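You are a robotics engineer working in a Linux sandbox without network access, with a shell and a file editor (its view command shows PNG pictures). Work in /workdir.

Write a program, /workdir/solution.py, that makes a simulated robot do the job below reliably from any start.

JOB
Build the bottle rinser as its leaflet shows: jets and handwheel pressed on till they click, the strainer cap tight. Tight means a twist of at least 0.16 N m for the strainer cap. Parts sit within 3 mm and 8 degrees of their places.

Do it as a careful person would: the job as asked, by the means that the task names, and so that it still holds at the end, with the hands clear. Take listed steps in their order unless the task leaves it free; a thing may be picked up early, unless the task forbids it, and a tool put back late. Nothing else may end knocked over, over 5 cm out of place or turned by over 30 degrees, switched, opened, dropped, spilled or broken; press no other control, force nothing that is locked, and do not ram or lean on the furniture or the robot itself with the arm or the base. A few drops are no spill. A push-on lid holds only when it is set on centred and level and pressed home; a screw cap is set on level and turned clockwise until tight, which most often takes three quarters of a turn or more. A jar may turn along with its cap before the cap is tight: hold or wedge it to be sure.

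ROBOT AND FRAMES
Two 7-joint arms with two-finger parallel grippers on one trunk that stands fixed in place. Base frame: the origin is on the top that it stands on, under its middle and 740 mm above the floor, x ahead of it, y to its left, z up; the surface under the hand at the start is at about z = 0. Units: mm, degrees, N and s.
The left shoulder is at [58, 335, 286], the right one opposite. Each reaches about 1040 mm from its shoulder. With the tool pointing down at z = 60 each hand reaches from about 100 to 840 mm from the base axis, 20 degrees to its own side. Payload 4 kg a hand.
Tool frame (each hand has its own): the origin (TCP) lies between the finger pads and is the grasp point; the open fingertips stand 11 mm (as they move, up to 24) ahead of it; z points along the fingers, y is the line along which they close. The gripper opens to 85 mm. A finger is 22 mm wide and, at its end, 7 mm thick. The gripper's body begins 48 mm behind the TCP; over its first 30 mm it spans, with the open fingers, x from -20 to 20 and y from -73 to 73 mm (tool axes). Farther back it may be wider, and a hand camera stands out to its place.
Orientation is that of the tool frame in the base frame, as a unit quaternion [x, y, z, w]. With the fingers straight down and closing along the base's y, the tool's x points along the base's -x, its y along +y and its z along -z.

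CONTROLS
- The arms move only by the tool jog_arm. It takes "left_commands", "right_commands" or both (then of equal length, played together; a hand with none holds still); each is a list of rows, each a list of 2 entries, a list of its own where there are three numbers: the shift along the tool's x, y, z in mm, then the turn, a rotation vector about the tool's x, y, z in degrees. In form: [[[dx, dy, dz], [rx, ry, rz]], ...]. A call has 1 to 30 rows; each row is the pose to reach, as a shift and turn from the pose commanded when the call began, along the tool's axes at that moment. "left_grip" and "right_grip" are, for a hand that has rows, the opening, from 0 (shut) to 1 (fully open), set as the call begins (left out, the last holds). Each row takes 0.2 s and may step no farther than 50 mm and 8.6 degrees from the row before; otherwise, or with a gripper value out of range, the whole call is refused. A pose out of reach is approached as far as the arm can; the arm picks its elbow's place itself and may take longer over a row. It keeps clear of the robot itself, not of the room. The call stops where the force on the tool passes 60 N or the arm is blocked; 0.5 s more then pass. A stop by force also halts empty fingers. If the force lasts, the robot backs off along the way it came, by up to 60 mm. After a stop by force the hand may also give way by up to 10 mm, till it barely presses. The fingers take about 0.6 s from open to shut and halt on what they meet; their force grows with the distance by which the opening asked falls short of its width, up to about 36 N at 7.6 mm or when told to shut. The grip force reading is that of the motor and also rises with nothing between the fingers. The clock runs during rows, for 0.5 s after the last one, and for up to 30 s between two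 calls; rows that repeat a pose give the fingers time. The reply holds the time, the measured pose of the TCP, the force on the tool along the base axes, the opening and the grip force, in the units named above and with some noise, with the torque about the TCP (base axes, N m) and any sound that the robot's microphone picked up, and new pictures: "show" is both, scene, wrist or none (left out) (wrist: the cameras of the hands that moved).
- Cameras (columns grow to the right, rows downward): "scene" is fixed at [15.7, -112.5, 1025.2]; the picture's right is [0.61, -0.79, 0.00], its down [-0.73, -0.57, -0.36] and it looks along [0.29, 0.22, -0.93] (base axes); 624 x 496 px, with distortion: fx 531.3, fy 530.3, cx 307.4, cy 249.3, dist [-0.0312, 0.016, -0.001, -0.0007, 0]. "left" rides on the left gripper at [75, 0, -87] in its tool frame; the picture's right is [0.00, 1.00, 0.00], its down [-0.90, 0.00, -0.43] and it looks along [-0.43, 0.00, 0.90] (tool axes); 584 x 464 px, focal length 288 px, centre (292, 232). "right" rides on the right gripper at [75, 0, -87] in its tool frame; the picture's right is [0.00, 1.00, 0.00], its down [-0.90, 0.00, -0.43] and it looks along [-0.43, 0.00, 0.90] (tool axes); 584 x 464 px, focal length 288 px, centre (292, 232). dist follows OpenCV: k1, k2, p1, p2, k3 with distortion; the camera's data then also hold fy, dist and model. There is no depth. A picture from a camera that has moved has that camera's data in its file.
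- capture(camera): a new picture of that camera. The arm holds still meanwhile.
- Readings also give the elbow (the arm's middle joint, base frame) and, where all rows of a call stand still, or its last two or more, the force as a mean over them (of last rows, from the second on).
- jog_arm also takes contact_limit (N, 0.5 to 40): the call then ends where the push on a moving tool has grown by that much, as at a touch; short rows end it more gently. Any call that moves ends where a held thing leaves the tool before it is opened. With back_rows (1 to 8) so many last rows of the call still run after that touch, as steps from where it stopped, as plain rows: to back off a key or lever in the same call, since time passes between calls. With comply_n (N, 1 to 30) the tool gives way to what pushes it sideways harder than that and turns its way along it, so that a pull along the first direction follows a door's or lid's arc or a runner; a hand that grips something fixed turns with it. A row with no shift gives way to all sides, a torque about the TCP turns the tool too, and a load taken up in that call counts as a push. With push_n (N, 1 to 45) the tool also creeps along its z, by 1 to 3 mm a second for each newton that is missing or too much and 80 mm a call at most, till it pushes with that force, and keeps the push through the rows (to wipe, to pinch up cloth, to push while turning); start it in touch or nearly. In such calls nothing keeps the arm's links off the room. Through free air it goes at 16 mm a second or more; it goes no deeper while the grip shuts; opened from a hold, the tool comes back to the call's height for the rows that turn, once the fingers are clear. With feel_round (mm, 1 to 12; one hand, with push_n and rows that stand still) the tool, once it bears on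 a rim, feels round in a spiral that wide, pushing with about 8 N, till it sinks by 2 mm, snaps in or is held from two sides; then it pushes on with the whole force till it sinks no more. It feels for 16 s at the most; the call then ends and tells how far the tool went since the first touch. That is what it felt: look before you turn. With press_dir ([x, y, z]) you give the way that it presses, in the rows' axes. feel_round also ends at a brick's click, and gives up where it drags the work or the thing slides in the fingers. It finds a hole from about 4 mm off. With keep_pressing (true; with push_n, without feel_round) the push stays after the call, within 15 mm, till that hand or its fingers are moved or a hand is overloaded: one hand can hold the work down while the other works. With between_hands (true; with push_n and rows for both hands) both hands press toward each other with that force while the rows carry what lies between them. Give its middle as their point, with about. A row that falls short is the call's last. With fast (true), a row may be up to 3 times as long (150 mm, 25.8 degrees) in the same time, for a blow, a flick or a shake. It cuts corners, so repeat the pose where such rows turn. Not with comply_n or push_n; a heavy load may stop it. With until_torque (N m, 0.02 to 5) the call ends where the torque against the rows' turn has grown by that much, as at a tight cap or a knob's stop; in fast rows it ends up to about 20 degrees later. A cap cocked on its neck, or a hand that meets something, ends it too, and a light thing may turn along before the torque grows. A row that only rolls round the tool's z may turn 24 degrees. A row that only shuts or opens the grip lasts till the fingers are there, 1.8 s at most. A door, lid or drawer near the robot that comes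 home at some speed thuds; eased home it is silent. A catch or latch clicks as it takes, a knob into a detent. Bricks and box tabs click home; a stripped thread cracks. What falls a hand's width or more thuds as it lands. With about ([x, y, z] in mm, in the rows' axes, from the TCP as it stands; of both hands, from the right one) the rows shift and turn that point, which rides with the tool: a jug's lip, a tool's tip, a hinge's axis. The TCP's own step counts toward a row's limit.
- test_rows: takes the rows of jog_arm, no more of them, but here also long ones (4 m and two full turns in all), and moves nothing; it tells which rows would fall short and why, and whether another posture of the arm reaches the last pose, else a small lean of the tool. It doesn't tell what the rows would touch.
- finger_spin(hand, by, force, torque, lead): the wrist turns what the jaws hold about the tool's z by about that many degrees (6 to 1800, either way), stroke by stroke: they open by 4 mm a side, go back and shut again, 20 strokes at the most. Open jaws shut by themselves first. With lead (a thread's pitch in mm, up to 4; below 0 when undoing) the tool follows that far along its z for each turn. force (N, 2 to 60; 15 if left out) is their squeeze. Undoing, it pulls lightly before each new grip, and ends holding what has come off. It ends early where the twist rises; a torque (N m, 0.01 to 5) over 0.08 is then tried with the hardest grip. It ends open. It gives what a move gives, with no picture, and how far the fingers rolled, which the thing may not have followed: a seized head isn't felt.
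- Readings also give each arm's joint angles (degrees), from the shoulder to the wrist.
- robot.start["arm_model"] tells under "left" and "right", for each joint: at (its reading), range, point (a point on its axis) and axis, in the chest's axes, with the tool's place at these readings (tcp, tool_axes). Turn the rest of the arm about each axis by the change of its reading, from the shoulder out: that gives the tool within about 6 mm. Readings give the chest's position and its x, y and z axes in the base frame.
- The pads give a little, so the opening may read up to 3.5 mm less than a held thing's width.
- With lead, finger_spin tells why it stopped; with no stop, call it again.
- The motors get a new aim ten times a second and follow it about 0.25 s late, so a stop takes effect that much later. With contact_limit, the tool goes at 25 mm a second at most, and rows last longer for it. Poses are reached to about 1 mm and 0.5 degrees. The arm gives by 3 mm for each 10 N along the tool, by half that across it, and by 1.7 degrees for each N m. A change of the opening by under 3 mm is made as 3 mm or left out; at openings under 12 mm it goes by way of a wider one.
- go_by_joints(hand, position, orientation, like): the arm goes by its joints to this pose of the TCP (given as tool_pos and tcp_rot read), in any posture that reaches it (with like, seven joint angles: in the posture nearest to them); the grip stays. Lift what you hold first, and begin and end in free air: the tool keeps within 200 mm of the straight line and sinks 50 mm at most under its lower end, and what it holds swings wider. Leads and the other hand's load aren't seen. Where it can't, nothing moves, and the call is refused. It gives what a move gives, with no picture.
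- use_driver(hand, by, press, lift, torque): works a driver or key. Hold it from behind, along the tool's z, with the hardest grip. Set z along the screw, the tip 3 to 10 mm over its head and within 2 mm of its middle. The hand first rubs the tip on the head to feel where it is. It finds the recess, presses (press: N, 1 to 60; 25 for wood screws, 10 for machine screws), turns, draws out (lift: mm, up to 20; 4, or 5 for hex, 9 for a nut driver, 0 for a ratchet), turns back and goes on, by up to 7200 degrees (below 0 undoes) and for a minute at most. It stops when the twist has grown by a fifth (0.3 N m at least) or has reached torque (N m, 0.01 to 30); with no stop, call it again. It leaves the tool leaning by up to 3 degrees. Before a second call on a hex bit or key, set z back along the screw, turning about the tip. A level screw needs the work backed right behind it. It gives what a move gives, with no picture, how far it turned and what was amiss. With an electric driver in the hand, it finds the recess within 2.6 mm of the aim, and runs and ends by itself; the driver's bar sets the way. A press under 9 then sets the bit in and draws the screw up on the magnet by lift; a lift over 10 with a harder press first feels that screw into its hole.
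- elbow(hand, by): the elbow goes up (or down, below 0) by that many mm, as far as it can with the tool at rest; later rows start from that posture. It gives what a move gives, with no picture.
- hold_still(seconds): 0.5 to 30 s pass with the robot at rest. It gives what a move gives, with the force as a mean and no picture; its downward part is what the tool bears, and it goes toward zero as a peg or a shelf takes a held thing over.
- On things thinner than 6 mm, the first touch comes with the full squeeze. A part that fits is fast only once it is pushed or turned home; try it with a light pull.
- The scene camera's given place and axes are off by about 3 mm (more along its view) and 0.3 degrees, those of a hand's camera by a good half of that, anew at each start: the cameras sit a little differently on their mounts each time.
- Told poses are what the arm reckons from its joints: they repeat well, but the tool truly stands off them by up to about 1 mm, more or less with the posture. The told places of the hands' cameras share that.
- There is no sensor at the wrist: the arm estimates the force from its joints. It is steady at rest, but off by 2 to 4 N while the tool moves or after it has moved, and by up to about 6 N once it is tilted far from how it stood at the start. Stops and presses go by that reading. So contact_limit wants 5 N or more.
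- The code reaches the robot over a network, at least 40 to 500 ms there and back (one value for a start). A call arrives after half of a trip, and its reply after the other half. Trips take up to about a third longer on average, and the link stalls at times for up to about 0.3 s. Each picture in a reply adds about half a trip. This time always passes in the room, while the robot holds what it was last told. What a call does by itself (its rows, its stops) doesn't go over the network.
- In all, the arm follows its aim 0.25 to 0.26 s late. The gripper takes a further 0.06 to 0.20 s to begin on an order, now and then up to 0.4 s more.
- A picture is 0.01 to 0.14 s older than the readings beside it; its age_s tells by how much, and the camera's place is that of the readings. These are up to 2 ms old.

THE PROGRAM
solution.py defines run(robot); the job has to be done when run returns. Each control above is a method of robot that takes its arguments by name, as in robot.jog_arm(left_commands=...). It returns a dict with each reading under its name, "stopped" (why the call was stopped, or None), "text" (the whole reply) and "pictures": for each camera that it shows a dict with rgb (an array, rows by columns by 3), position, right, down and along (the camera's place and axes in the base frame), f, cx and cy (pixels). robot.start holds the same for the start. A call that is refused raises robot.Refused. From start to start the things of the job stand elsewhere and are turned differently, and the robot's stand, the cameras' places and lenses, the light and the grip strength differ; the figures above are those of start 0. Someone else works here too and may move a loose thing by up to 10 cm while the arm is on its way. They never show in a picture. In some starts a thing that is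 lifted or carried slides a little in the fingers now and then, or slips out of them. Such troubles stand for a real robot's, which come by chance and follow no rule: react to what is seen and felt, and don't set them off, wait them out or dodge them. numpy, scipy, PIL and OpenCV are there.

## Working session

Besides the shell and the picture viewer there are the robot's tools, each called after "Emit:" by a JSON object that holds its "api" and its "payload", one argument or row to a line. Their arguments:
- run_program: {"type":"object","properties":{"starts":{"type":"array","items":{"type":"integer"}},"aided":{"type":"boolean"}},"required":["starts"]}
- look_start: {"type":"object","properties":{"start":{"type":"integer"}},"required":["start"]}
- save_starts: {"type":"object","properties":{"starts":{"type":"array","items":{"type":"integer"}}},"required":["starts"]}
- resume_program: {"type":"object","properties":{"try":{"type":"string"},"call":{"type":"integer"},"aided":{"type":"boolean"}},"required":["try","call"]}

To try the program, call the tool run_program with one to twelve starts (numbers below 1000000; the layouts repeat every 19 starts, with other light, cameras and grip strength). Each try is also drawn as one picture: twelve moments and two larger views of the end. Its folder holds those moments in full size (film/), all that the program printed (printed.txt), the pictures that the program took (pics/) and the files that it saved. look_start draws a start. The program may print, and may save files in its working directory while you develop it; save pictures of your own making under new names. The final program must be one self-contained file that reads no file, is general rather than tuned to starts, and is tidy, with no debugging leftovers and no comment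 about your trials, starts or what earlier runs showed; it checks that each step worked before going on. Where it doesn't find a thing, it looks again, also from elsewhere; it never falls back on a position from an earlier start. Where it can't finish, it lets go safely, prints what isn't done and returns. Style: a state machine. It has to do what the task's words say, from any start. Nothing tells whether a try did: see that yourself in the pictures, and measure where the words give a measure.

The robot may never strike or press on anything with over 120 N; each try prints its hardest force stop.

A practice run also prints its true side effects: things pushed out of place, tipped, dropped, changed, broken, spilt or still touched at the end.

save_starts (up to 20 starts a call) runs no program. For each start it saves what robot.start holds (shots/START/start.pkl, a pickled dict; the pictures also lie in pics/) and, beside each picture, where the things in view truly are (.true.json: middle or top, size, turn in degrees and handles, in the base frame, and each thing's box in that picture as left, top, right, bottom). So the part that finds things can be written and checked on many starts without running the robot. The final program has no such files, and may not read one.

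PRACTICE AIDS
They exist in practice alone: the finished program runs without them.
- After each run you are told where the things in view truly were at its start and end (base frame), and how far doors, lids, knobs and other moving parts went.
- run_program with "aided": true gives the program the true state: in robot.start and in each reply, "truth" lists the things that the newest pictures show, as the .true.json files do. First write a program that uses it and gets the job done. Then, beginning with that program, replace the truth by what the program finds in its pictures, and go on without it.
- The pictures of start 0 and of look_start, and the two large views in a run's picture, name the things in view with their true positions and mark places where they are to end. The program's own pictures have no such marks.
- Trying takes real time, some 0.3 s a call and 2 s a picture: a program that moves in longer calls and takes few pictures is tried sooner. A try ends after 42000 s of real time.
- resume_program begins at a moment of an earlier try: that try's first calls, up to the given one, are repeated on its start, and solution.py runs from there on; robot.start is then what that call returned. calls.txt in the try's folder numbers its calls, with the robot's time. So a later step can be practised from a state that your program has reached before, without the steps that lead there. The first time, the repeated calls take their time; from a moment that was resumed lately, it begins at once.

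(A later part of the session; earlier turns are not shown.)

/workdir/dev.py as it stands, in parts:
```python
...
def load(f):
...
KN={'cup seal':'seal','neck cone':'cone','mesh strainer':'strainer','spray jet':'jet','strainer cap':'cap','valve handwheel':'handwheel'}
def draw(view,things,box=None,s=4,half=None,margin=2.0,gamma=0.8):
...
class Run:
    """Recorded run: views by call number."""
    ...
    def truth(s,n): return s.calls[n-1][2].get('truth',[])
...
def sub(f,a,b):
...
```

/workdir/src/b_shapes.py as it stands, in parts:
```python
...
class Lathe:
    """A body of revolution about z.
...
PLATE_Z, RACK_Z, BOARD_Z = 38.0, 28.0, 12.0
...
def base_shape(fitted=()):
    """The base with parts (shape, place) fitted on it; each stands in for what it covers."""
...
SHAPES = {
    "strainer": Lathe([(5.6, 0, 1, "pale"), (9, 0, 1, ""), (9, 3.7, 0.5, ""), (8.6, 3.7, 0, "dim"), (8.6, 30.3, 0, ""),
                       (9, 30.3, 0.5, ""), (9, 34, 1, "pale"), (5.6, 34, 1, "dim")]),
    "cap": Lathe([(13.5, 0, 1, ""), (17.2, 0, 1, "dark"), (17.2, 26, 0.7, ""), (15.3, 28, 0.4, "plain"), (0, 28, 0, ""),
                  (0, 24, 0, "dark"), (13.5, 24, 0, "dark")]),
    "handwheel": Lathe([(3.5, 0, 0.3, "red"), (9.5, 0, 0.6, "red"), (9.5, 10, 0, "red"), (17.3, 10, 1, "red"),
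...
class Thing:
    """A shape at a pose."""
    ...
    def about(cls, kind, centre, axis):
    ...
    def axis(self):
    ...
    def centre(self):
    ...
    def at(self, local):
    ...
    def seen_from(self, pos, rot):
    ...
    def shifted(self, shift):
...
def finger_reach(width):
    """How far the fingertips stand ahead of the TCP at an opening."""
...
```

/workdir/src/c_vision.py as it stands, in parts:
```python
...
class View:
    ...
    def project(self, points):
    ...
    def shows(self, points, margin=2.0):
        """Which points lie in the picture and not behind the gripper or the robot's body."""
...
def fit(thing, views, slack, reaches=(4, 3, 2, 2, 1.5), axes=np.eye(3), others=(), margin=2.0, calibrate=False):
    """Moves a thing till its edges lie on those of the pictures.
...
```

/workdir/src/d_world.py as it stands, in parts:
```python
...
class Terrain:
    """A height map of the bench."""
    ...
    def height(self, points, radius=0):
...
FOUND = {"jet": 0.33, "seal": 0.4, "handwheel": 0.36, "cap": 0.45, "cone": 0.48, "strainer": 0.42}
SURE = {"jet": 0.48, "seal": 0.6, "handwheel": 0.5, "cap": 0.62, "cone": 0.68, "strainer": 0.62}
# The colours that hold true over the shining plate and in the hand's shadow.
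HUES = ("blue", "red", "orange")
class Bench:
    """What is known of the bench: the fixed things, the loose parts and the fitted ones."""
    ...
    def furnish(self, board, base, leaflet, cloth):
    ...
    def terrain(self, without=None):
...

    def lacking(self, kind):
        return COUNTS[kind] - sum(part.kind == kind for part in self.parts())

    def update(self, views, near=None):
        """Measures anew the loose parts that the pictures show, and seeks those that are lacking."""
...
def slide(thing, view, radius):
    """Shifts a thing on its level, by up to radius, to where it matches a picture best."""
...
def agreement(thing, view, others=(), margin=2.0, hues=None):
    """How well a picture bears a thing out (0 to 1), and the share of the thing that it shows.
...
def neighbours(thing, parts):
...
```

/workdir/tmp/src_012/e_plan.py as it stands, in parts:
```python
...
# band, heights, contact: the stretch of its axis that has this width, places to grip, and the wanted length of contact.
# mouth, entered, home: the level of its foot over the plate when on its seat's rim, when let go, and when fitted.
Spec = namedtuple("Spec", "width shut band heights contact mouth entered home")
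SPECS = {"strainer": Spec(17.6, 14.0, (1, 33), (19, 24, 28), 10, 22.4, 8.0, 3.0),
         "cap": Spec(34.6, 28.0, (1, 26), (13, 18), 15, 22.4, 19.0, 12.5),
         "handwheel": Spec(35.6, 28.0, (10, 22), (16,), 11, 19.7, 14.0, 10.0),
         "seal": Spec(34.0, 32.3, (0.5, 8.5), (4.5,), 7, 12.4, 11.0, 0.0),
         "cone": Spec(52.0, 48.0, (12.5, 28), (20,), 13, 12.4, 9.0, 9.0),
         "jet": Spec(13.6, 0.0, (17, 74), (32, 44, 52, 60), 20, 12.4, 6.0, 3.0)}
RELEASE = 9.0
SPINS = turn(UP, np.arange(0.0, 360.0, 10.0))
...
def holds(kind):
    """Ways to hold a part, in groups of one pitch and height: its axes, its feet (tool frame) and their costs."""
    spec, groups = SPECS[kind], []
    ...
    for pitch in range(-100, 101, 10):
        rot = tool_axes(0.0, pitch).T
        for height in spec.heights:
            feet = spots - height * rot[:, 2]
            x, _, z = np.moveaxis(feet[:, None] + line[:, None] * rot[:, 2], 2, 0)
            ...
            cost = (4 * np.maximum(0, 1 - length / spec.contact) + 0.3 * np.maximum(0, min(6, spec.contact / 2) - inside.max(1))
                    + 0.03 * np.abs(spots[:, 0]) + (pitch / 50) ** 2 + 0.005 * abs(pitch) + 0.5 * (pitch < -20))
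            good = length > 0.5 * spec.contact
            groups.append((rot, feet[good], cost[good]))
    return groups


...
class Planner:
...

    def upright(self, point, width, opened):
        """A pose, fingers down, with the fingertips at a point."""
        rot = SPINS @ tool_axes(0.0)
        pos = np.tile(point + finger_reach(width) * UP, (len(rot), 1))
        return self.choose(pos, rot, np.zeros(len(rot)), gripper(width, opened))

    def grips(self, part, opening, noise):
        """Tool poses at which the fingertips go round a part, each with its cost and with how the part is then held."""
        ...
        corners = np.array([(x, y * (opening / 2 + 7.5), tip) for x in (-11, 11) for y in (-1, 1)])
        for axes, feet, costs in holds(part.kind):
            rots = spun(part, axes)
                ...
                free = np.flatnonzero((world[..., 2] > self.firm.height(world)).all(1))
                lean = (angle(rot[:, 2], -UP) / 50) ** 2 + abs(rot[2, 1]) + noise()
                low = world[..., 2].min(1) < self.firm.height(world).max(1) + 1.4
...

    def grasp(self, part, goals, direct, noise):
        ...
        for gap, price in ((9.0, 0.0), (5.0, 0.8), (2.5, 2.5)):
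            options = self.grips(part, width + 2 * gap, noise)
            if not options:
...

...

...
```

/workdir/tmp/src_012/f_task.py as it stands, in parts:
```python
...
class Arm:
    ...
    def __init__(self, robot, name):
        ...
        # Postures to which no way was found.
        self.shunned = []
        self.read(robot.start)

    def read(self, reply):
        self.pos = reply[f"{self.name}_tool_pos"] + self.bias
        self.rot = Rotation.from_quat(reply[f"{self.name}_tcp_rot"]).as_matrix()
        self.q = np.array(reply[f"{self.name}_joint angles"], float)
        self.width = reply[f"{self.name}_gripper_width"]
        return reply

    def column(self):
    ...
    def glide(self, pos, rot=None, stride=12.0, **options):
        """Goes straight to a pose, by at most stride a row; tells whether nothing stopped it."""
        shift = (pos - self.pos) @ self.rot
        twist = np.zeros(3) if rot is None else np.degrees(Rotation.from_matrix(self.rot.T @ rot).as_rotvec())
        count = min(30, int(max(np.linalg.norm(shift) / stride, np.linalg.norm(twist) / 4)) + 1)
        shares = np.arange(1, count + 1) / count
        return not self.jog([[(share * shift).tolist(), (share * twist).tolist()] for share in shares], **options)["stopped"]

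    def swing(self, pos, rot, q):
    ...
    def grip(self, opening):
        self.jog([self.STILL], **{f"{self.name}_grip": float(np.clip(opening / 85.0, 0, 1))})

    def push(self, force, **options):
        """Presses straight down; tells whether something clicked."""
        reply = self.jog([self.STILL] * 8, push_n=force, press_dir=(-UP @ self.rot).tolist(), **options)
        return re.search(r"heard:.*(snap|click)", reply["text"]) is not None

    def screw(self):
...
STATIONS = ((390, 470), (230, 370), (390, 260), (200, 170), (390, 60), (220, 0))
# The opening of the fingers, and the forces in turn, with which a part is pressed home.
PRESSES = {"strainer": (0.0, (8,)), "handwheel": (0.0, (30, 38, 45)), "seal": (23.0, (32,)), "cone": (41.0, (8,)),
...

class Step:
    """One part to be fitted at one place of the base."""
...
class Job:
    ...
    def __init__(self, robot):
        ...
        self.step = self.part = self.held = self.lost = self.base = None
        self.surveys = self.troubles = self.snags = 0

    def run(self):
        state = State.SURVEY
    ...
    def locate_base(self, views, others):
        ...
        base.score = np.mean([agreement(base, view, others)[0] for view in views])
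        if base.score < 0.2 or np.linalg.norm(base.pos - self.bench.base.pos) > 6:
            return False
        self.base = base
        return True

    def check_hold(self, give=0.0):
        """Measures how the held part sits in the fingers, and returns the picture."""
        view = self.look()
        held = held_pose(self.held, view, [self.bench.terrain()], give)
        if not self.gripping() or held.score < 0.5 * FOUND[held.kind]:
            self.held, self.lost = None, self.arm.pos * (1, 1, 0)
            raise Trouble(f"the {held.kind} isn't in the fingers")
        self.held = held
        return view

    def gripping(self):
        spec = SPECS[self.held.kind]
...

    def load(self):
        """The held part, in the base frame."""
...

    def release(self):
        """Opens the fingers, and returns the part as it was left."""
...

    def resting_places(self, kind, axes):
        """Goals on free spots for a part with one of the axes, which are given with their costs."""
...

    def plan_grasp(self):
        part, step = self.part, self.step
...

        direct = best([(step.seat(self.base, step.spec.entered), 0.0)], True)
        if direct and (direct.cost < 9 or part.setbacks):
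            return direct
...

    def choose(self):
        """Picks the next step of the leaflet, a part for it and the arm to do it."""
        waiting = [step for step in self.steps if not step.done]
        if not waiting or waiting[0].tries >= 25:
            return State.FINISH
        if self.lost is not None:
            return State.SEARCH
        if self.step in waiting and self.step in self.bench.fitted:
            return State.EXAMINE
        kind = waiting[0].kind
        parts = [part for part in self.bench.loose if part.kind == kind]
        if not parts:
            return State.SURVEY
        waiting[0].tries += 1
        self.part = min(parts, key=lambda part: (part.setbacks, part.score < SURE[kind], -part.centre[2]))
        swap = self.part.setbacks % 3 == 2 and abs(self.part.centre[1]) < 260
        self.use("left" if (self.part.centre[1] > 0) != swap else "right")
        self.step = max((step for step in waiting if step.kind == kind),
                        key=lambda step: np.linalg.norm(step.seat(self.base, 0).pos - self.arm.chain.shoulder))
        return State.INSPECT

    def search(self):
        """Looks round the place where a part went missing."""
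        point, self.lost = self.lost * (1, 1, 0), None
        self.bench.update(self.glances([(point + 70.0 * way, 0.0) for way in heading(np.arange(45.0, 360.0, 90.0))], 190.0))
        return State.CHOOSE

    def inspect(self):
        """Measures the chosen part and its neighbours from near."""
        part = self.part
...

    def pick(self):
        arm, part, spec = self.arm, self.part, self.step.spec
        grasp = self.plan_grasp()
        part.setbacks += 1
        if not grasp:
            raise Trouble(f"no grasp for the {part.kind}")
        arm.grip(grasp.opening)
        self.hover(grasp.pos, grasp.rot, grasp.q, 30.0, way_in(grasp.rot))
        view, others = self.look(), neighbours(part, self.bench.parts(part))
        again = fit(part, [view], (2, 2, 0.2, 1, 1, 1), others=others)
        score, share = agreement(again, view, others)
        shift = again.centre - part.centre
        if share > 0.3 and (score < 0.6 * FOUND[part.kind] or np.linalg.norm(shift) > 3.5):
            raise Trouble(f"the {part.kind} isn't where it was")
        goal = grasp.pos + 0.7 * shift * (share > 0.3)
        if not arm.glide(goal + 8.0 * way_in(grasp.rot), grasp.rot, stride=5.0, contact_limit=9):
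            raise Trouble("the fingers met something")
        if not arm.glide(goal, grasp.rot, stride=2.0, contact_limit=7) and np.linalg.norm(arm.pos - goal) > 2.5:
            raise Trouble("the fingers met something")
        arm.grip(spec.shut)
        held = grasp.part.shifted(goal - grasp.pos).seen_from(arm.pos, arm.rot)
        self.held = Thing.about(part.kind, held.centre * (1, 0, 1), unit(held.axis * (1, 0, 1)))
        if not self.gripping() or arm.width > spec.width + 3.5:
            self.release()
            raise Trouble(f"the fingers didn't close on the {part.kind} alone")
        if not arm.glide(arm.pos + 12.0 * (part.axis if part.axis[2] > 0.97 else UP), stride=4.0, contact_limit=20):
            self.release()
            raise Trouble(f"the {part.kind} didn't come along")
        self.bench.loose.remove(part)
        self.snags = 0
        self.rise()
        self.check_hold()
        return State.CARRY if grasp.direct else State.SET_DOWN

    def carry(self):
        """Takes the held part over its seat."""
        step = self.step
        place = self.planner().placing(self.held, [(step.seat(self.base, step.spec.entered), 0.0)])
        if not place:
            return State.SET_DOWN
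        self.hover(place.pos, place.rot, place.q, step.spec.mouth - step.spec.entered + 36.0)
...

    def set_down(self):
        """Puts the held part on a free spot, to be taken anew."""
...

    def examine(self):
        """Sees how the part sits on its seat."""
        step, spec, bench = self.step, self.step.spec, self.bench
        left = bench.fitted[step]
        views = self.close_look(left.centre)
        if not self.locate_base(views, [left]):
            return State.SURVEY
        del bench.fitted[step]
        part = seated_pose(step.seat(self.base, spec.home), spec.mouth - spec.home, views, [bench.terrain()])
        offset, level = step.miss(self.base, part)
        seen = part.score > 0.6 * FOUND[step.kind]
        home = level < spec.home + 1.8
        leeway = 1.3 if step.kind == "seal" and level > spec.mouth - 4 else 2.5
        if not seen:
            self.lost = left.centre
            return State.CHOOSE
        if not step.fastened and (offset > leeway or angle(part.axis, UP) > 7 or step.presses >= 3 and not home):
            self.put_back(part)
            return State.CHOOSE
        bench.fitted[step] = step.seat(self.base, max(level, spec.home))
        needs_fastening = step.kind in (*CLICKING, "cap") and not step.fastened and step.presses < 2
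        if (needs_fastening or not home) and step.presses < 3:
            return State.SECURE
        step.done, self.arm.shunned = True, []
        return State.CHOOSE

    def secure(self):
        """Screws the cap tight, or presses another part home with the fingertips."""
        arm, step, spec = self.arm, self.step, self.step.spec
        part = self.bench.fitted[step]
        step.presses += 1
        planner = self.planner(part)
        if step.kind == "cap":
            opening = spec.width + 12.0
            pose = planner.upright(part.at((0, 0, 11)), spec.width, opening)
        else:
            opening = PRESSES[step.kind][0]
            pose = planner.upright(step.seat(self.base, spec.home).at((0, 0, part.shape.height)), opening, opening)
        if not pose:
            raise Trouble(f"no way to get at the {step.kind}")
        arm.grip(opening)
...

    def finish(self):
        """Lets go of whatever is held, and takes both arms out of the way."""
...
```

```bash
cd /workdir && python3 - <<'E'
from dev import sub
# ---- planner
sub('e','''# mouth, entered, home: the level of its foot over the plate when on its seat's rim, when let go, and when fitted.
Spec = namedtuple("Spec", "width shut band heights contact mouth entered home")
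SPECS = {"strainer": Spec(17.6, 14.0, (1, 33), (19, 24, 28), 10, 22.4, 8.0, 3.0),
         "cap": Spec(34.6, 28.0, (1, 26), (13, 18), 15, 22.4, 19.0, 12.5),
         "handwheel": Spec(35.6, 28.0, (10, 22), (16,), 11, 19.7, 14.0, 10.0),
         "seal": Spec(34.0, 32.3, (0.5, 8.5), (4.5,), 7, 12.4, 11.0, 0.0),
         "cone": Spec(52.0, 48.0, (12.5, 28), (20,), 13, 12.4, 9.0, 9.0),
         "jet": Spec(13.6, 0.0, (17, 74), (32, 44, 52, 60), 20, 12.4, 6.0, 3.0)}
''','''# pitch, spread: the best slant of the hand against it, and a slant by which that may well be missed. A ring is held
# so that the camera looks down its bore, since an error in depth then does no harm.
# mouth, entered, home: the level of its foot over the plate when on its seat's rim, when let go, and when fitted.
Spec = namedtuple("Spec", "width shut band heights contact pitch spread mouth entered home")
SPECS = {"strainer": Spec(17.6, 14.0, (1, 33), (19, 24, 28), 10, 8, 45, 22.4, 8.0, 0.5),
         "cap": Spec(34.6, 28.0, (1, 26), (13, 18), 15, 0, 45, 22.4, 19.0, 12.5),
         "handwheel": Spec(35.6, 28.0, (10, 22), (16,), 11, 0, 45, 19.7, 14.0, 10.0),
         "seal": Spec(34.0, 32.3, (0.5, 8.5), (4.5,), 7, 28, 16, 12.4, 11.0, 0.0),
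         "cone": Spec(52.0, 48.0, (12.5, 28), (20,), 13, 10, 30, 12.4, 9.0, 9.0),
         "jet": Spec(13.6, 0.0, (17, 74), (32, 44, 52, 60), 20, 0, 47, 12.4, 6.0, 3.0)}
''')
sub('e','''                    + 0.03 * np.abs(spots[:, 0]) + (pitch / 50) ** 2 + 0.005 * abs(pitch) + 0.5 * (pitch < -20))
            good = length > 0.5 * spec.contact
            groups.append((rot, feet[good], cost[good]))''','''                    + 0.03 * np.abs(spots[:, 0]))
            good = length > 0.5 * spec.contact
            groups.append((rot, feet[good], cost[good], slant))''')
sub('e','''        rot = tool_axes(0.0, pitch).T
''','''        rot = tool_axes(0.0, pitch).T
        slant = ((pitch - spec.pitch) / spec.spread) ** 2 + 0.5 * (pitch < -20) + 6.0 * (pitch > 75)
''')
sub('e','''    """Ways to hold a part, in groups of one pitch and height: its axes, its feet (tool frame) and their costs."""''',
'''    """Ways to hold a part, in groups of one pitch and height.

    A group gives the part's axes and the places of its foot (tool frame), their costs, and the cost of putting it in so.
    """''')
sub('e','''    def upright(self, point, width, opened):
        """A pose, fingers down, with the fingertips at a point."""
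        rot = SPINS @ tool_axes(0.0)
        pos = np.tile(point + finger_reach(width) * UP, (len(rot), 1))
        return self.choose(pos, rot, np.zeros(len(rot)), gripper(width, opened))

    def grips(self, part, opening, noise):''','''    def upright(self, point, width, opened, axis):
        """A pose, fingers down, with the fingertips at a point; they close the way that an axis leans."""
        rot = SPINS @ tool_axes(0.0)
        pos = np.tile(point + finger_reach(width) * UP, (len(rot), 1))
        return self.choose(pos, rot, 8 * np.abs(rot[:, :, 0] @ axis), gripper(width, opened))

    def grips(self, part, opening, direct, noise):''')
sub('e','''        for axes, feet, costs in holds(part.kind):''','''        for axes, feet, costs, slant in holds(part.kind):''')
sub('e','''+ abs(rot[2, 1]) + noise()''','''+ abs(rot[2, 1]) + slant * (1.0 if direct else 0.1) + noise()''')
sub('e','''self.grips(part, width + 2 * gap, noise)''','''self.grips(part, width + 2 * gap, direct, noise)''')
# ---- bench
sub('d','''    def lacking(self, kind):''','''    def on_base(self, part):
        x, y, z = (part.centre - self.base.pos) @ self.base.rot
        return abs(x) < 85 and abs(y) < 115 and z > 0

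    def lacking(self, kind):''')
sub('d','''# The colours that hold''','''SEATED = {"jet": 0.25, "seal": 0.4, "handwheel": 0.4, "cap": 0.65, "cone": 0.5, "strainer": 0.6}
# The colours that hold''')
# ---- arm
sub('f','''        self.shunned = []
        self.read(robot.start)
''','''        self.shunned = []
        # Whether a click has been heard, and where the hand was when it felt something leave it.
        self.clicked, self.slipped = False, None
        self.read(robot.start)
''')
sub('f','''        self.width = reply[f"{self.name}_gripper_width"]
        return reply
''','''        self.width, self.squeeze = reply[f"{self.name}_gripper_width"], reply[f"{self.name}_grip_force"]
        self.clicked |= re.search(r"heard:.*(snap|click)", reply.get("text", "")) is not None
        if self.emptied(reply):
            self.slipped = self.pos
        return reply

    @staticmethod
    def emptied(reply):
        return "left the tool" in (reply.get("stopped") or "")

    def gripping(self):
        return self.squeeze > 0.6 and self.width > 5
''')
sub('f','''        """Goes straight to a pose, by at most stride a row; tells whether nothing stopped it."""
        shift = (pos - self.pos) @ self.rot
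        twist = np.zeros(3) if rot is None else np.degrees(Rotation.from_matrix(self.rot.T @ rot).as_rotvec())
        count = min(30, int(max(np.linalg.norm(shift) / stride, np.linalg.norm(twist) / 4)) + 1)
        shares = np.arange(1, count + 1) / count
        return not self.jog([[(share * shift).tolist(), (share * twist).tolist()] for share in shares], **options)["stopped"]
''','''        """Goes straight to a pose, by at most stride a row; tells whether nothing was in the way."""
        rot = self.rot if rot is None else rot
        for _ in range(3):
            shift, twist = (pos - self.pos) @ self.rot, np.degrees(Rotation.from_matrix(self.rot.T @ rot).as_rotvec())
            count = min(30, int(max(np.linalg.norm(shift) / stride, np.linalg.norm(twist) / 4)) + 1)
            shares = np.arange(1, count + 1) / count
            reply = self.jog([[(share * shift).tolist(), (share * twist).tolist()] for share in shares], **options)
            if not self.emptied(reply):
                break
        return not reply["stopped"]

    def tug(self, shift, limit):
        """Lifts what is held a little, and tells whether it came; if it resists, the hand goes back."""
        start = self.pos
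        came = self.glide(start + shift, stride=3.0, contact_limit=limit)
        if not came:
            self.glide(start, stride=3.0)
        return came
''')
sub('f','''        """Presses straight down; tells whether something clicked."""
        reply = self.jog([self.STILL] * 8, push_n=force, press_dir=(-UP @ self.rot).tolist(), **options)
        return re.search(r"heard:.*(snap|click)", reply["text"]) is not None
''','''        """Presses straight down."""
        self.jog([self.STILL] * 8, push_n=force, press_dir=(-UP @ self.rot).tolist(), **options)
''')
sub('f','''        self.jog([self.STILL], **{f"{self.name}_grip": float(np.clip(opening / 85.0, 0, 1))})
''','''        if self.emptied(self.jog([self.STILL], **{f"{self.name}_grip": float(np.clip(opening / 85.0, 0, 1))})):
            self.jog([self.STILL] * 4)
''')
s=open('src/f_task.py').read()
a=s.index('# The opening of the fingers, and the forces'); b=s.index('class Step:')
s=s[:a]+'''# How a part on its seat is worked home: the height on it to which the fingertips go, their opening on the way there
# and at work, and the forces with which they press in turn.
Finish = namedtuple("Finish", "height opened width forces")
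FINISHES = {"strainer": Finish(34.0, 0.0, 0.0, (8,)),
            "cap": Finish(11.0, 47.0, 34.6, ()),
            "handwheel": Finish(22.0, 0.0, 0.0, (30, 38, 45)),
            "seal": Finish(9.0, 23.0, 23.0, (32, 40, 45)),
            "cone": Finish(28.0, 41.0, 41.0, (8,)),
            "jet": Finish(39.0, 40.0, 13.6, (30, 38, 45))}

State = enum.Enum("State", "SURVEY CHOOSE SEARCH INSPECT PICK CARRY INSERT ENGAGE LEAVE SET_DOWN EXAMINE SECURE "
                           "RECOVER FINISH DONE")


'''+s[b:]
a=s.index('    def check_hold(self'); b=s.index('    def load(self)')
s=s[:a]+'''    def check_hold(self, give=0.0):
        """Measures how the held part sits in the fingers, and returns the picture."""
        arm, view = self.arm, self.look()
        held = held_pose(self.held, view, [self.bench.terrain()], give)
        if not arm.gripping() and not (held.kind == "seal" and held.score > 0.33):
            self.held, self.lost = None, arm.pos if arm.slipped is None else arm.slipped
            raise Trouble(f"the {held.kind} isn't in the fingers")
        self.held, arm.slipped = held, None
        return view

'''+s[b:]
a=s.index('    def release(self)'); b=s.index('    def resting_places')
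s=s[:a]+'''    def straighten(self):
        """Sets the held part upright about its foot, since the hand yields as it presses."""
        self.check_hold(1.5)
        if 1.5 < angle(self.load().axis, UP) < 15:
            self.bring(Thing(self.held.kind, self.load().pos, np.eye(3)), contact_limit=15)

    def entered(self):
        """Whether the held part has got past its seat's rim."""
        spec = self.step.spec
        offset, level = self.step.miss(self.base, self.load())
        return offset < 6 and level < (spec.mouth + spec.entered) / 2 + 1

    def release(self):
        """Opens the fingers, and returns the part as it was left."""
        part, self.held = self.load(), None
        self.arm.grip(max(self.arm.width, SPECS[part.kind].width) + RELEASE)
        return part

'''+s[b:]
open('src/f_task.py','w').write(s)
sub('f','''        self.surveys = self.troubles = self.snags = 0
''','''        self.surveys = self.troubles = self.snags = 0
        self.outdated = True
''')
sub('f','''        if base.score < 0.2 or np.linalg.norm(base.pos - self.bench.base.pos) > 6:
            return False
        self.base = base
        return True
''','''        self.outdated = base.score < 0.2 or np.linalg.norm(base.pos - self.bench.base.pos) > 6
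        if not self.outdated:
            self.base = base
        return not self.outdated
''')
sub('f','''        direct = best([(step.seat(self.base, step.spec.entered), 0.0)], True)
''','''        wanted = part.kind == step.kind and not self.wedged(part)
        direct = best([(step.seat(self.base, step.spec.entered), 0.0)], True) if wanted else None
''')
sub('f','''    def plan_grasp(self):''','''    def wedged(self, part):
        """A seal that sits askew on a boss needs a grip that squashes it, and can't be put on so."""
        return part.kind == "seal" and self.bench.on_base(part) and part.centre[2] > PLATE_Z + 10

    def plan_grasp(self):''')
sub('f','''        self.lost = None
        return State.CHOOSE
''','''        self.lost, self.outdated = None, False
        return State.CHOOSE
''')
s=open('src/f_task.py').read()
a=s.index('    def choose(self):'); b=s.index('    def search(self):')
s=s[:a]+'''    def choose(self):
        """Picks the next step of the leaflet, a part and the arm to move it. Strays on the base are moved first."""
        bench, waiting = self.bench, [step for step in self.steps if not step.done]
        if not waiting or waiting[0].tries >= 20:
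            return State.FINISH
        if self.outdated:
            return State.SURVEY
        if self.lost is not None:
            return State.SEARCH
        if self.step in waiting and self.step in bench.fitted:
            return State.EXAMINE
        kind = waiting[0].kind
        strays = [part for part in bench.loose if bench.on_base(part)]
        parts = [part for part in strays if part.setbacks < 7] or [part for part in bench.loose if part.kind == kind]
        if not parts:
            return State.SURVEY
        waiting[0].tries += 1
        self.part = min(parts, key=lambda part: (part.setbacks, part.score < SURE[part.kind], -part.centre[2]))
        swap = self.part.setbacks % 3 == 2 and abs(self.part.centre[1]) < 260
        self.use("left" if (self.part.centre[1] > 0) != swap else "right")

        def merit(step):
            free = all(step.miss(self.base, part)[0] > 30 for part in strays if part is not self.part)
            return free, np.linalg.norm(step.seat(self.base, 0).pos - self.arm.chain.shoulder)

        self.step = max((step for step in waiting if step.kind == kind), key=merit)
        return State.INSPECT

'''+s[b:]
a=s.index('    def pick(self):'); b=s.index('    def set_down(self):')
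s=s[:a]+'''    def pick(self):
        arm, part, spec = self.arm, self.part, SPECS[self.part.kind]
        grasp = self.plan_grasp()
        part.setbacks += 1
        if not grasp:
            raise Trouble(f"no grasp for the {part.kind}")
        arm.grip(grasp.opening)
        self.hover(grasp.pos, grasp.rot, grasp.q, 30.0, way_in(grasp.rot))
        view, others = self.look(), neighbours(part, self.bench.parts(part))
        again = fit(part, [view], (2, 2, 0.2, 1, 1, 1), others=others)
        score, share = agreement(again, view, others, hues=HUES)
        shift = again.centre - part.centre
        if share > 0.3 and (score < 0.8 * FOUND[part.kind] or np.linalg.norm(shift) > 3.5):
            raise Trouble(f"the {part.kind} isn't where it was")
        goal = grasp.pos + 0.7 * shift * (share > 0.3)
        if not arm.glide(goal + 8.0 * way_in(grasp.rot), grasp.rot, stride=5.0, contact_limit=10):
            raise Trouble("the fingers met something")
        if not arm.glide(goal, grasp.rot, stride=2.0, contact_limit=8) and np.linalg.norm(arm.pos - goal) > 2.5:
            raise Trouble("the fingers met something")
        arm.grip(spec.shut - 5.0 * self.wedged(part))
        held = grasp.part.shifted(goal - grasp.pos).seen_from(arm.pos, arm.rot)
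        self.held = Thing.about(part.kind, held.centre * (1, 0, 1), unit(held.axis * (1, 0, 1)))
        if not (arm.gripping() or part.kind == "seal") or arm.width > spec.width + 3.5:
            self.release()
            raise Trouble(f"the fingers didn't close on the {part.kind} alone")
        if not arm.tug(12.0 * (part.axis if part.axis[2] > 0.97 else UP), 9 if self.bench.on_base(part) else 20):
            self.release()
            raise Trouble(f"the {part.kind} didn't come along")
        self.bench.loose.remove(part)
        self.snags = 0
        self.rise()
        self.check_hold()
        return State.CARRY if grasp.direct else State.SET_DOWN

    def carry(self):
        """Takes the held part over its seat."""
        step = self.step
        place = self.planner().placing(self.held, [(step.seat(self.base, step.spec.entered), 0.0)])
        if not place:
            return State.SET_DOWN
        self.hover(place.pos, place.rot, place.q, step.spec.mouth - step.spec.entered + 36.0)
        return State.INSERT

    def insert(self):
        """Lines the held part up with its seat and lowers it."""
        step, spec = self.step, self.step.spec
        view = self.check_hold()
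        self.snags += 1
        if not self.locate_base([view], [self.load()]) or self.snags > 4:
            return State.SET_DOWN
        if angle(self.load().axis, UP) > 10:
            return State.CARRY
        clear = 35.0 if step.kind == "cap" else spec.mouth
        self.bring(step.seat(self.base, clear + 12.0), stride=5.0, contact_limit=10)
        self.check_hold()
        self.bring(step.seat(self.base, clear + 4.0), stride=3.0, contact_limit=10)
        self.arm.clicked = False
        ring = step.kind in ("seal", "cone")
        self.bring(step.seat(self.base, spec.entered - 1.0), stride=1.6, contact_limit=10 if ring else 7)
        return State.LEAVE if ring else State.ENGAGE

    def engage(self):
        """Feels for the seat if the part has met its rim, and presses in a part that clicks."""
        arm, clicking = self.arm, self.step.kind in CLICKING
        if not self.entered():
            arm.push(15 if clicking else 9, feel_round=4)
            self.straighten()
        for force in (30, 38) * clicking:
            if self.entered() and not arm.clicked:
                arm.push(force)
                if not arm.clicked:
                    self.straighten()
        if arm.clicked or self.entered() or not arm.tug(9.0 * UP, 8):
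            return State.LEAVE
        self.rise(28.0)
        return State.INSERT

    def leave(self):
        """Lets go of the part on its seat."""
        step = self.step
        step.fastened, step.presses = self.arm.clicked and step.kind in CLICKING, 0
        self.bench.fitted[step] = step.seat(self.base, max(step.miss(self.base, self.release())[1], step.spec.home))
        self.rise()
        return State.EXAMINE

'''+s[b:]
a=s.index('    def examine(self):'); b=s.index('    def finish(self):')
s=s[:a]+'''    def examine(self):
        """Sees how the part sits on its seat."""
        step, spec, bench = self.step, self.step.spec, self.bench
        left = bench.fitted[step]
        views = self.close_look(left.centre)
        if not self.locate_base(views, [left]):
            return State.SURVEY
        del bench.fitted[step]
        part = seated_pose(step.seat(self.base, spec.home), spec.mouth - spec.home, views, [bench.terrain()])
        if part.score < SEATED[step.kind]:
            self.lost = left.centre
            return State.CHOOSE
        offset, level = step.miss(self.base, part)
        fast = step.fastened or step.kind not in (*CLICKING, "cap") or step.presses >= 2
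        home = offset < 4 and level < spec.home + (2.6 if step.fastened and step.presses else 1.8)
        spent = step.presses >= (4 if level < spec.mouth - 3 else 2)
        if not home and (offset > 4 or angle(part.axis, UP) > 20 or spent) and not step.fastened:
            self.put_back(part)
            return State.CHOOSE
        bench.fitted[step] = part if step.kind == "jet" and not home else step.seat(self.base, max(level, spec.home))
        if not (home and fast) and step.presses < 4:
            return State.SECURE
        step.done, self.arm.shunned = True, []
        return State.CHOOSE

    def secure(self):
        """Screws the cap tight, or presses another part home."""
        arm, step, finish = self.arm, self.step, FINISHES[self.step.kind]
        part = self.bench.fitted[step]
        level = step.miss(self.base, part)[1]
        grasping = finish.opened > finish.width
        step.presses += 1
        tips = step.seat(self.base, level if grasping else step.spec.home).at((0, 0, finish.height))
        pose = self.planner(part).upright(tips, finish.width, finish.opened, part.axis)
        if not pose:
            raise Trouble(f"no way to get at the {step.kind}")
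        arm.grip(finish.opened)
        self.hover(pose.pos, pose.rot, pose.q, 36.0)
        if not self.locate_base([self.look()], [part]):
            return State.SURVEY
        goal = np.append(step.seat(self.base, 0.0).pos[:2], pose.pos[2])
        arm.glide(goal + (level - step.spec.home + 6.0) * UP, pose.rot, stride=5.0, contact_limit=10)
        arm.glide(goal, pose.rot, stride=2.0, contact_limit=7)
        if grasping and arm.pos[2] > goal[2] + 3:
            raise Trouble("the fingers met something")
        arm.clicked = False
        if step.kind == "cap":
            step.fastened = any(arm.screw() for _ in range(3))
        elif step.kind == "seal":
            arm.push(finish.forces[min(step.presses, 3) - 1])
        else:
            arm.grip(0.0 if grasping else finish.width)
            for force in finish.forces:
                if not arm.clicked:
                    arm.push(force)
            step.fastened |= arm.clicked and step.kind in CLICKING
            arm.grip(finish.opened)
        self.rise()
        return State.EXAMINE

    def recover(self):
        """Gets the hand clear after a trouble, and takes stock of what it holds."""
        if not self.held:
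            self.arm.grip(self.arm.width + RELEASE)
        self.rise()
        if not self.held:
            return State.CHOOSE
        self.check_hold()
        self.snags += 1
        onward = self.snags < 3 and self.held.kind == self.step.kind and not self.outdated
        return State.CARRY if onward else State.SET_DOWN

'''+s[b:]
open('src/f_task.py','w').write(s)
E
./mk && python3 -c "import solution" && cat mk
```

```text
2015 solution.py
#!/bin/bash
cd /workdir
if [ "$1" = final ]; then cat src/*.py > solution.py; else cat src/*.py devwrap.py > solution.py; fi
python3 -m py_compile solution.py && wc -l solution.py
```

```bash
cd /workdir && python3 - <<'E'
from dev import sub
sub('f','''        home = offset < 4 and level < spec.home + (2.6 if step.fastened and step.presses else 1.8)''','''        home = offset < 4 and level < spec.home + (2.6 if step.presses else 1.8)''')
sub('e','22.4, 8.0, 0.5)','22.4, 8.0, 1.0)')
sub('f','''            arm.grip(0.0 if grasping else finish.width)
            for force in finish.forces:
                if not arm.clicked:
                    arm.push(force)
            step.fastened |= arm.clicked and step.kind in CLICKING
            arm.grip(finish.opened)
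''','''            if grasping:
                arm.grip(0.0)
            for force in finish.forces:
                if not arm.clicked:
                    arm.push(force)
            step.fastened |= arm.clicked and step.kind in CLICKING
            if grasping:
                arm.grip(finish.opened)
''')
sub('f','''        if not self.held:
            self.arm.grip(self.arm.width + RELEASE)''','''        if not self.held and self.arm.gripping():
            self.arm.grip(self.arm.width + RELEASE)''')
E
cat >> tmp/elib.py <<'E'
def survey(run):
    """bench + views of the first survey"""
    R=Run(run); n1=events(run,'update')[0][0]
    base=recal(R,run); views=[R.view(k) for k in R.files if k<=n1]
    chains=[Chain(R.start['arm_model'][h],np.array(R.start['chest position'],float)) for h in HANDS]
    B=Bench([c.shoulder for c in chains]); f=find_furniture(views[:12],base_shape()); B.furnish(f[0],base,*f[2:])
    return R,B,views
E
python3 - <<'E'
exec(open('tmp/elib.py').read())
R,B,views=survey('012_start16')
t0=time.time(); B.update(views); print(time.time()-t0,[(p.kind,p.centre.round().tolist(),round(p.score,2)) for p in B.loose if p.kind=='cone'])
c=np.array([450,471,23.])
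vs=sorted([v for v in views if v.shows(c[None])[0]],key=lambda v:np.linalg.norm(v.pos-c))[:3]
ims=[]
for v in vs:
    u=v.project(c).astype(int); ims.append(draw(v,[],box=(u[0]-80,u[1]-80,u[0]+80,u[1]+80),s=3,gamma=1.0))
    ground=B.terrain()
    print(v.n,v.pos,[ (p.round().tolist()) for p,px in hints('cone',v,Terrain(B.fixed),B.barred) if np.linalg.norm(p-c)<60], cue('cone',v)[0][u[1],u[0]])
cv2.imwrite('tmp/g1.png',np.hstack(ims))
E
```

```text
39.87756156921387 [('cone', [336.0, 264.0, 27.0], 0.89), ('cone', [285.0, 423.0, 26.0], 0.84), ('cone', [470.0, 307.0, 27.0], 0.83), ('cone', [418.0, -101.0, 51.0], 0.52)]
4 [390.14 561.09 300.04] [[457.0, 478.0, 12.0]] 0.5933629
6 [229.45 380.79 312.88] [[441.0, 479.0, 12.0]] 0.42663255
```

View /workdir/tmp/g1.png

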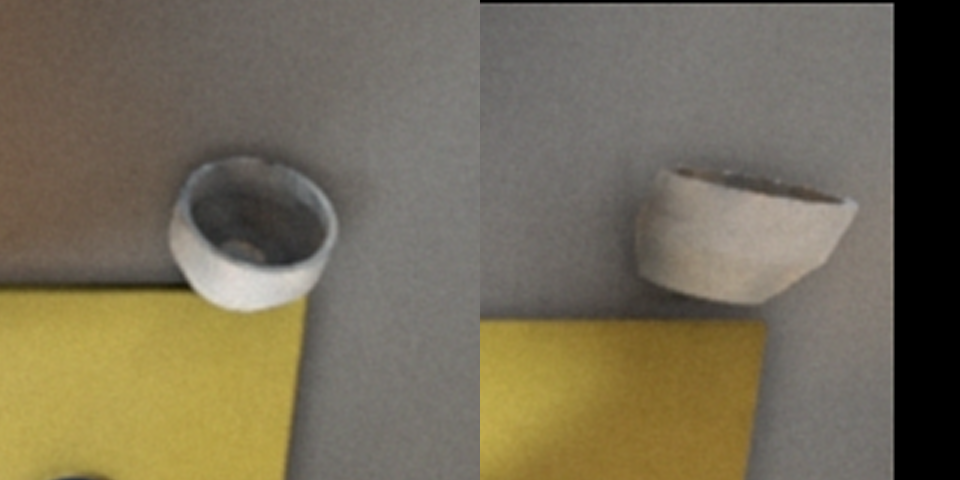

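```bash
cd /workdir && python3 - <<'E'
exec(open('tmp/elib.py').read())
R,B,views=survey('012_start16')
c=np.array([450,471,23.]); ground=Terrain(B.fixed)
def trial():
  for v in views:
    for p,px in hints('cone',v,ground,B.barred):
        if np.linalg.norm(p-c)<60:
            o=sorted((slide(g,v,24.) for g in guesses('cone',v,px,ground)),key=by_score,reverse=True)[:3]
            for g in o:
                vs=[v]+[w for w in best_views(views,g.centre,4) if w is not v][:3]
                s=settle(g,vs,ground); print(v.n,'slide %.2f'%g.score,g.centre,g.axis,len(vs),'-> %.2f'%s.score,s.centre,s.axis,rests(s,ground),[np.round([agreement(s,w,[ground])[0],agreement(s,w,[ground],hues=HUES)[0]],2) for w in vs])
trial()
SHAPES['cone']=Lathe([(9.2, 0, 0.3, "white"), (17.3, 0, 0.7, "white"), (26, 12.5, 0.2, "white"), (26, 28, 1, "white"),(23, 28, 1, ""), (23, 14, 0, ""), (15.5, 5, 0, ""), (9.2, 5, 0.7, "")])
print(); trial()
E
```

```text
4 slide 0.43 [452.06 477.73  24.86] [-0.   -0.5  -0.87] 2 -> 0.45 [450.7  480.15  32.55] [ 0.06 -0.47 -0.88] True [array([0.56, 0.62]), array([0.28, 0.28])]
4 slide 0.43 [453.15 476.26  20.  ] [-0.32 -0.32  0.89] 2 -> 0.39 [452.12 478.09  25.47] [-0.32 -0.35  0.88] True [array([0.5 , 0.57]), array([0.2, 0.2])]
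4 slide 0.42 [454.26 475.22  19.98] [-0.45  0.    0.89] 2 -> 0.39 [455.08 475.08  17.18] [-0.45  0.04  0.89] True [array([0.47, 0.54]), array([0.25, 0.25])]
6 slide 0.34 [455.56 473.7   22.82] [0.   0.85 0.53] 2 -> 0.60 [450.22 471.74  24.37] [0.1  0.87 0.48] True [array([0.58, 0.58]), array([0.61, 0.73])]
6 slide 0.31 [440.64 470.78  29.21] [-0.27 -0.82 -0.5 ] 2 -> 0.36 [449.12 474.58  15.67] [-0.16 -0.88 -0.44] False [array([0.46, 0.46]), array([0.21, 0.26])]
6 slide 0.27 [456.49 480.72  24.82] [ 0.5   0.   -0.87] 2 -> 0.30 [447.93 477.6   34.46] [ 0.41 -0.02 -0.91] False [array([0.2, 0.2]), array([0.36, 0.43])]

4 slide 0.61 [452.01 471.94  22.82] [0.   0.85 0.53] 2 -> 0.68 [450.23 471.74  24.36] [0.1  0.87 0.48] True [array([0.73, 0.73]), array([0.58, 0.58])]
4 slide 0.56 [453.05 477.29  20.  ] [-0.32 -0.32  0.89] 2 -> 0.42 [450.79 479.63  28.75] [-0.33 -0.35  0.88] True [array([0.55, 0.56]), array([0.21, 0.21])]
4 slide 0.55 [453.44 473.15  20.05] [-0.32  0.32  0.89] 2 -> 0.35 [451.   475.08  13.96] [-0. -0.  1.] True [array([0.47, 0.47]), array([0.14, 0.16])]
6 slide 0.34 [455.56 473.7   22.82] [0.   0.85 0.53] 2 -> 0.68 [450.22 471.74  24.37] [0.1  0.87 0.48] True [array([0.58, 0.58]), array([0.73, 0.73])]
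6 slide 0.31 [440.64 470.78  29.21] [-0.27 -0.82 -0.5 ] 2 -> 0.36 [449.12 474.58  15.67] [-0.16 -0.88 -0.44] False [array([0.46, 0.46]), array([0.21, 0.26])]
6 slide 0.27 [456.49 480.72  24.82] [ 0.5   0.   -0.87] 2 -> 0.30 [447.93 477.6   34.46] [ 0.41 -0.02 -0.91] False [array([0.2, 0.2]), array([0.36, 0.43])]
```

```bash
cd /workdir && python3 - <<'E'
from dev import sub
sub('b','''(23, 28, 1, "white"), (23, 14, 0, "white"), (15.5, 5, 0, "white"), (9.2, 5, 0.7, "")]),''','''(23, 28, 1, ""), (23, 14, 0, ""), (15.5, 5, 0, ""), (9.2, 5, 0.7, "")]),''')
sub('d','leads[:12 if upright else 30]','leads[:12 if upright else 45]')
sub('d','''less for an odd stance, a far place, or a place that a close look has refuted."""''','''less for an odd stance, an odd place, or a place that a close look has refuted."""''')
sub('d','''(int(odd) + int(far))''','''(int(odd) + int(far or self.on_base(part)))''')
E
cat > tmp/d1.py <<'E'
exec(open('tmp/elib.py').read())
import resource
for run in (sys.argv[1:] or RUNS):
    R,B,views=survey(run); T=R.start['truth']+[t for v in views for t in R.truth(v.n)]
    t0=time.time(); B.update(views); out=[]
    for p in B.loose:
        tt=[t for t in T if KN.get(t['name'])==p.kind]; e=min([np.linalg.norm(p.centre-t['centre']) for t in tt]+[999])
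        out.append('%s %.2f%s'%(p.kind[:3],p.score,' e%.0f'%e if e>2.2 else ''))
    print(run,'%.0fs'%(time.time()-t0),len(B.loose),', '.join(out),resource.getrusage(0).ru_maxrss//1000)
E
python3 - < tmp/d1.py
```

```text
012_start1 22s 15 jet 0.68, jet 0.66, jet 0.65, jet 0.60, sea 0.97, sea 0.97, sea 0.90, sea 0.59, han 0.67, cap 0.77, con 0.93, con 0.91, con 0.91, con 0.90, str 0.86 456
012_start7 35s 15 jet 0.66, jet 0.62, jet 0.54, jet 0.49, sea 0.95, sea 0.93, sea 0.84, sea 0.72, han 0.71, cap 0.89, con 0.95, con 0.92, con 0.90, con 0.87, str 0.64 598
012_start16 39s 15 jet 0.67, jet 0.66, jet 0.57, jet 0.50, sea 0.96, sea 0.91, sea 0.88, sea 0.70, han 0.80, cap 0.86, con 0.93, con 0.90, con 0.87, con 0.68 e2, str 0.81 621
012_start2 30s 15 jet 0.67 e3, jet 0.66, jet 0.63, jet 0.55, sea 0.94, sea 0.92, sea 0.80 e7, sea 0.83, han 0.78, cap 0.80, con 0.93, con 0.91, con 0.89, con 0.89, str 0.85 626
```

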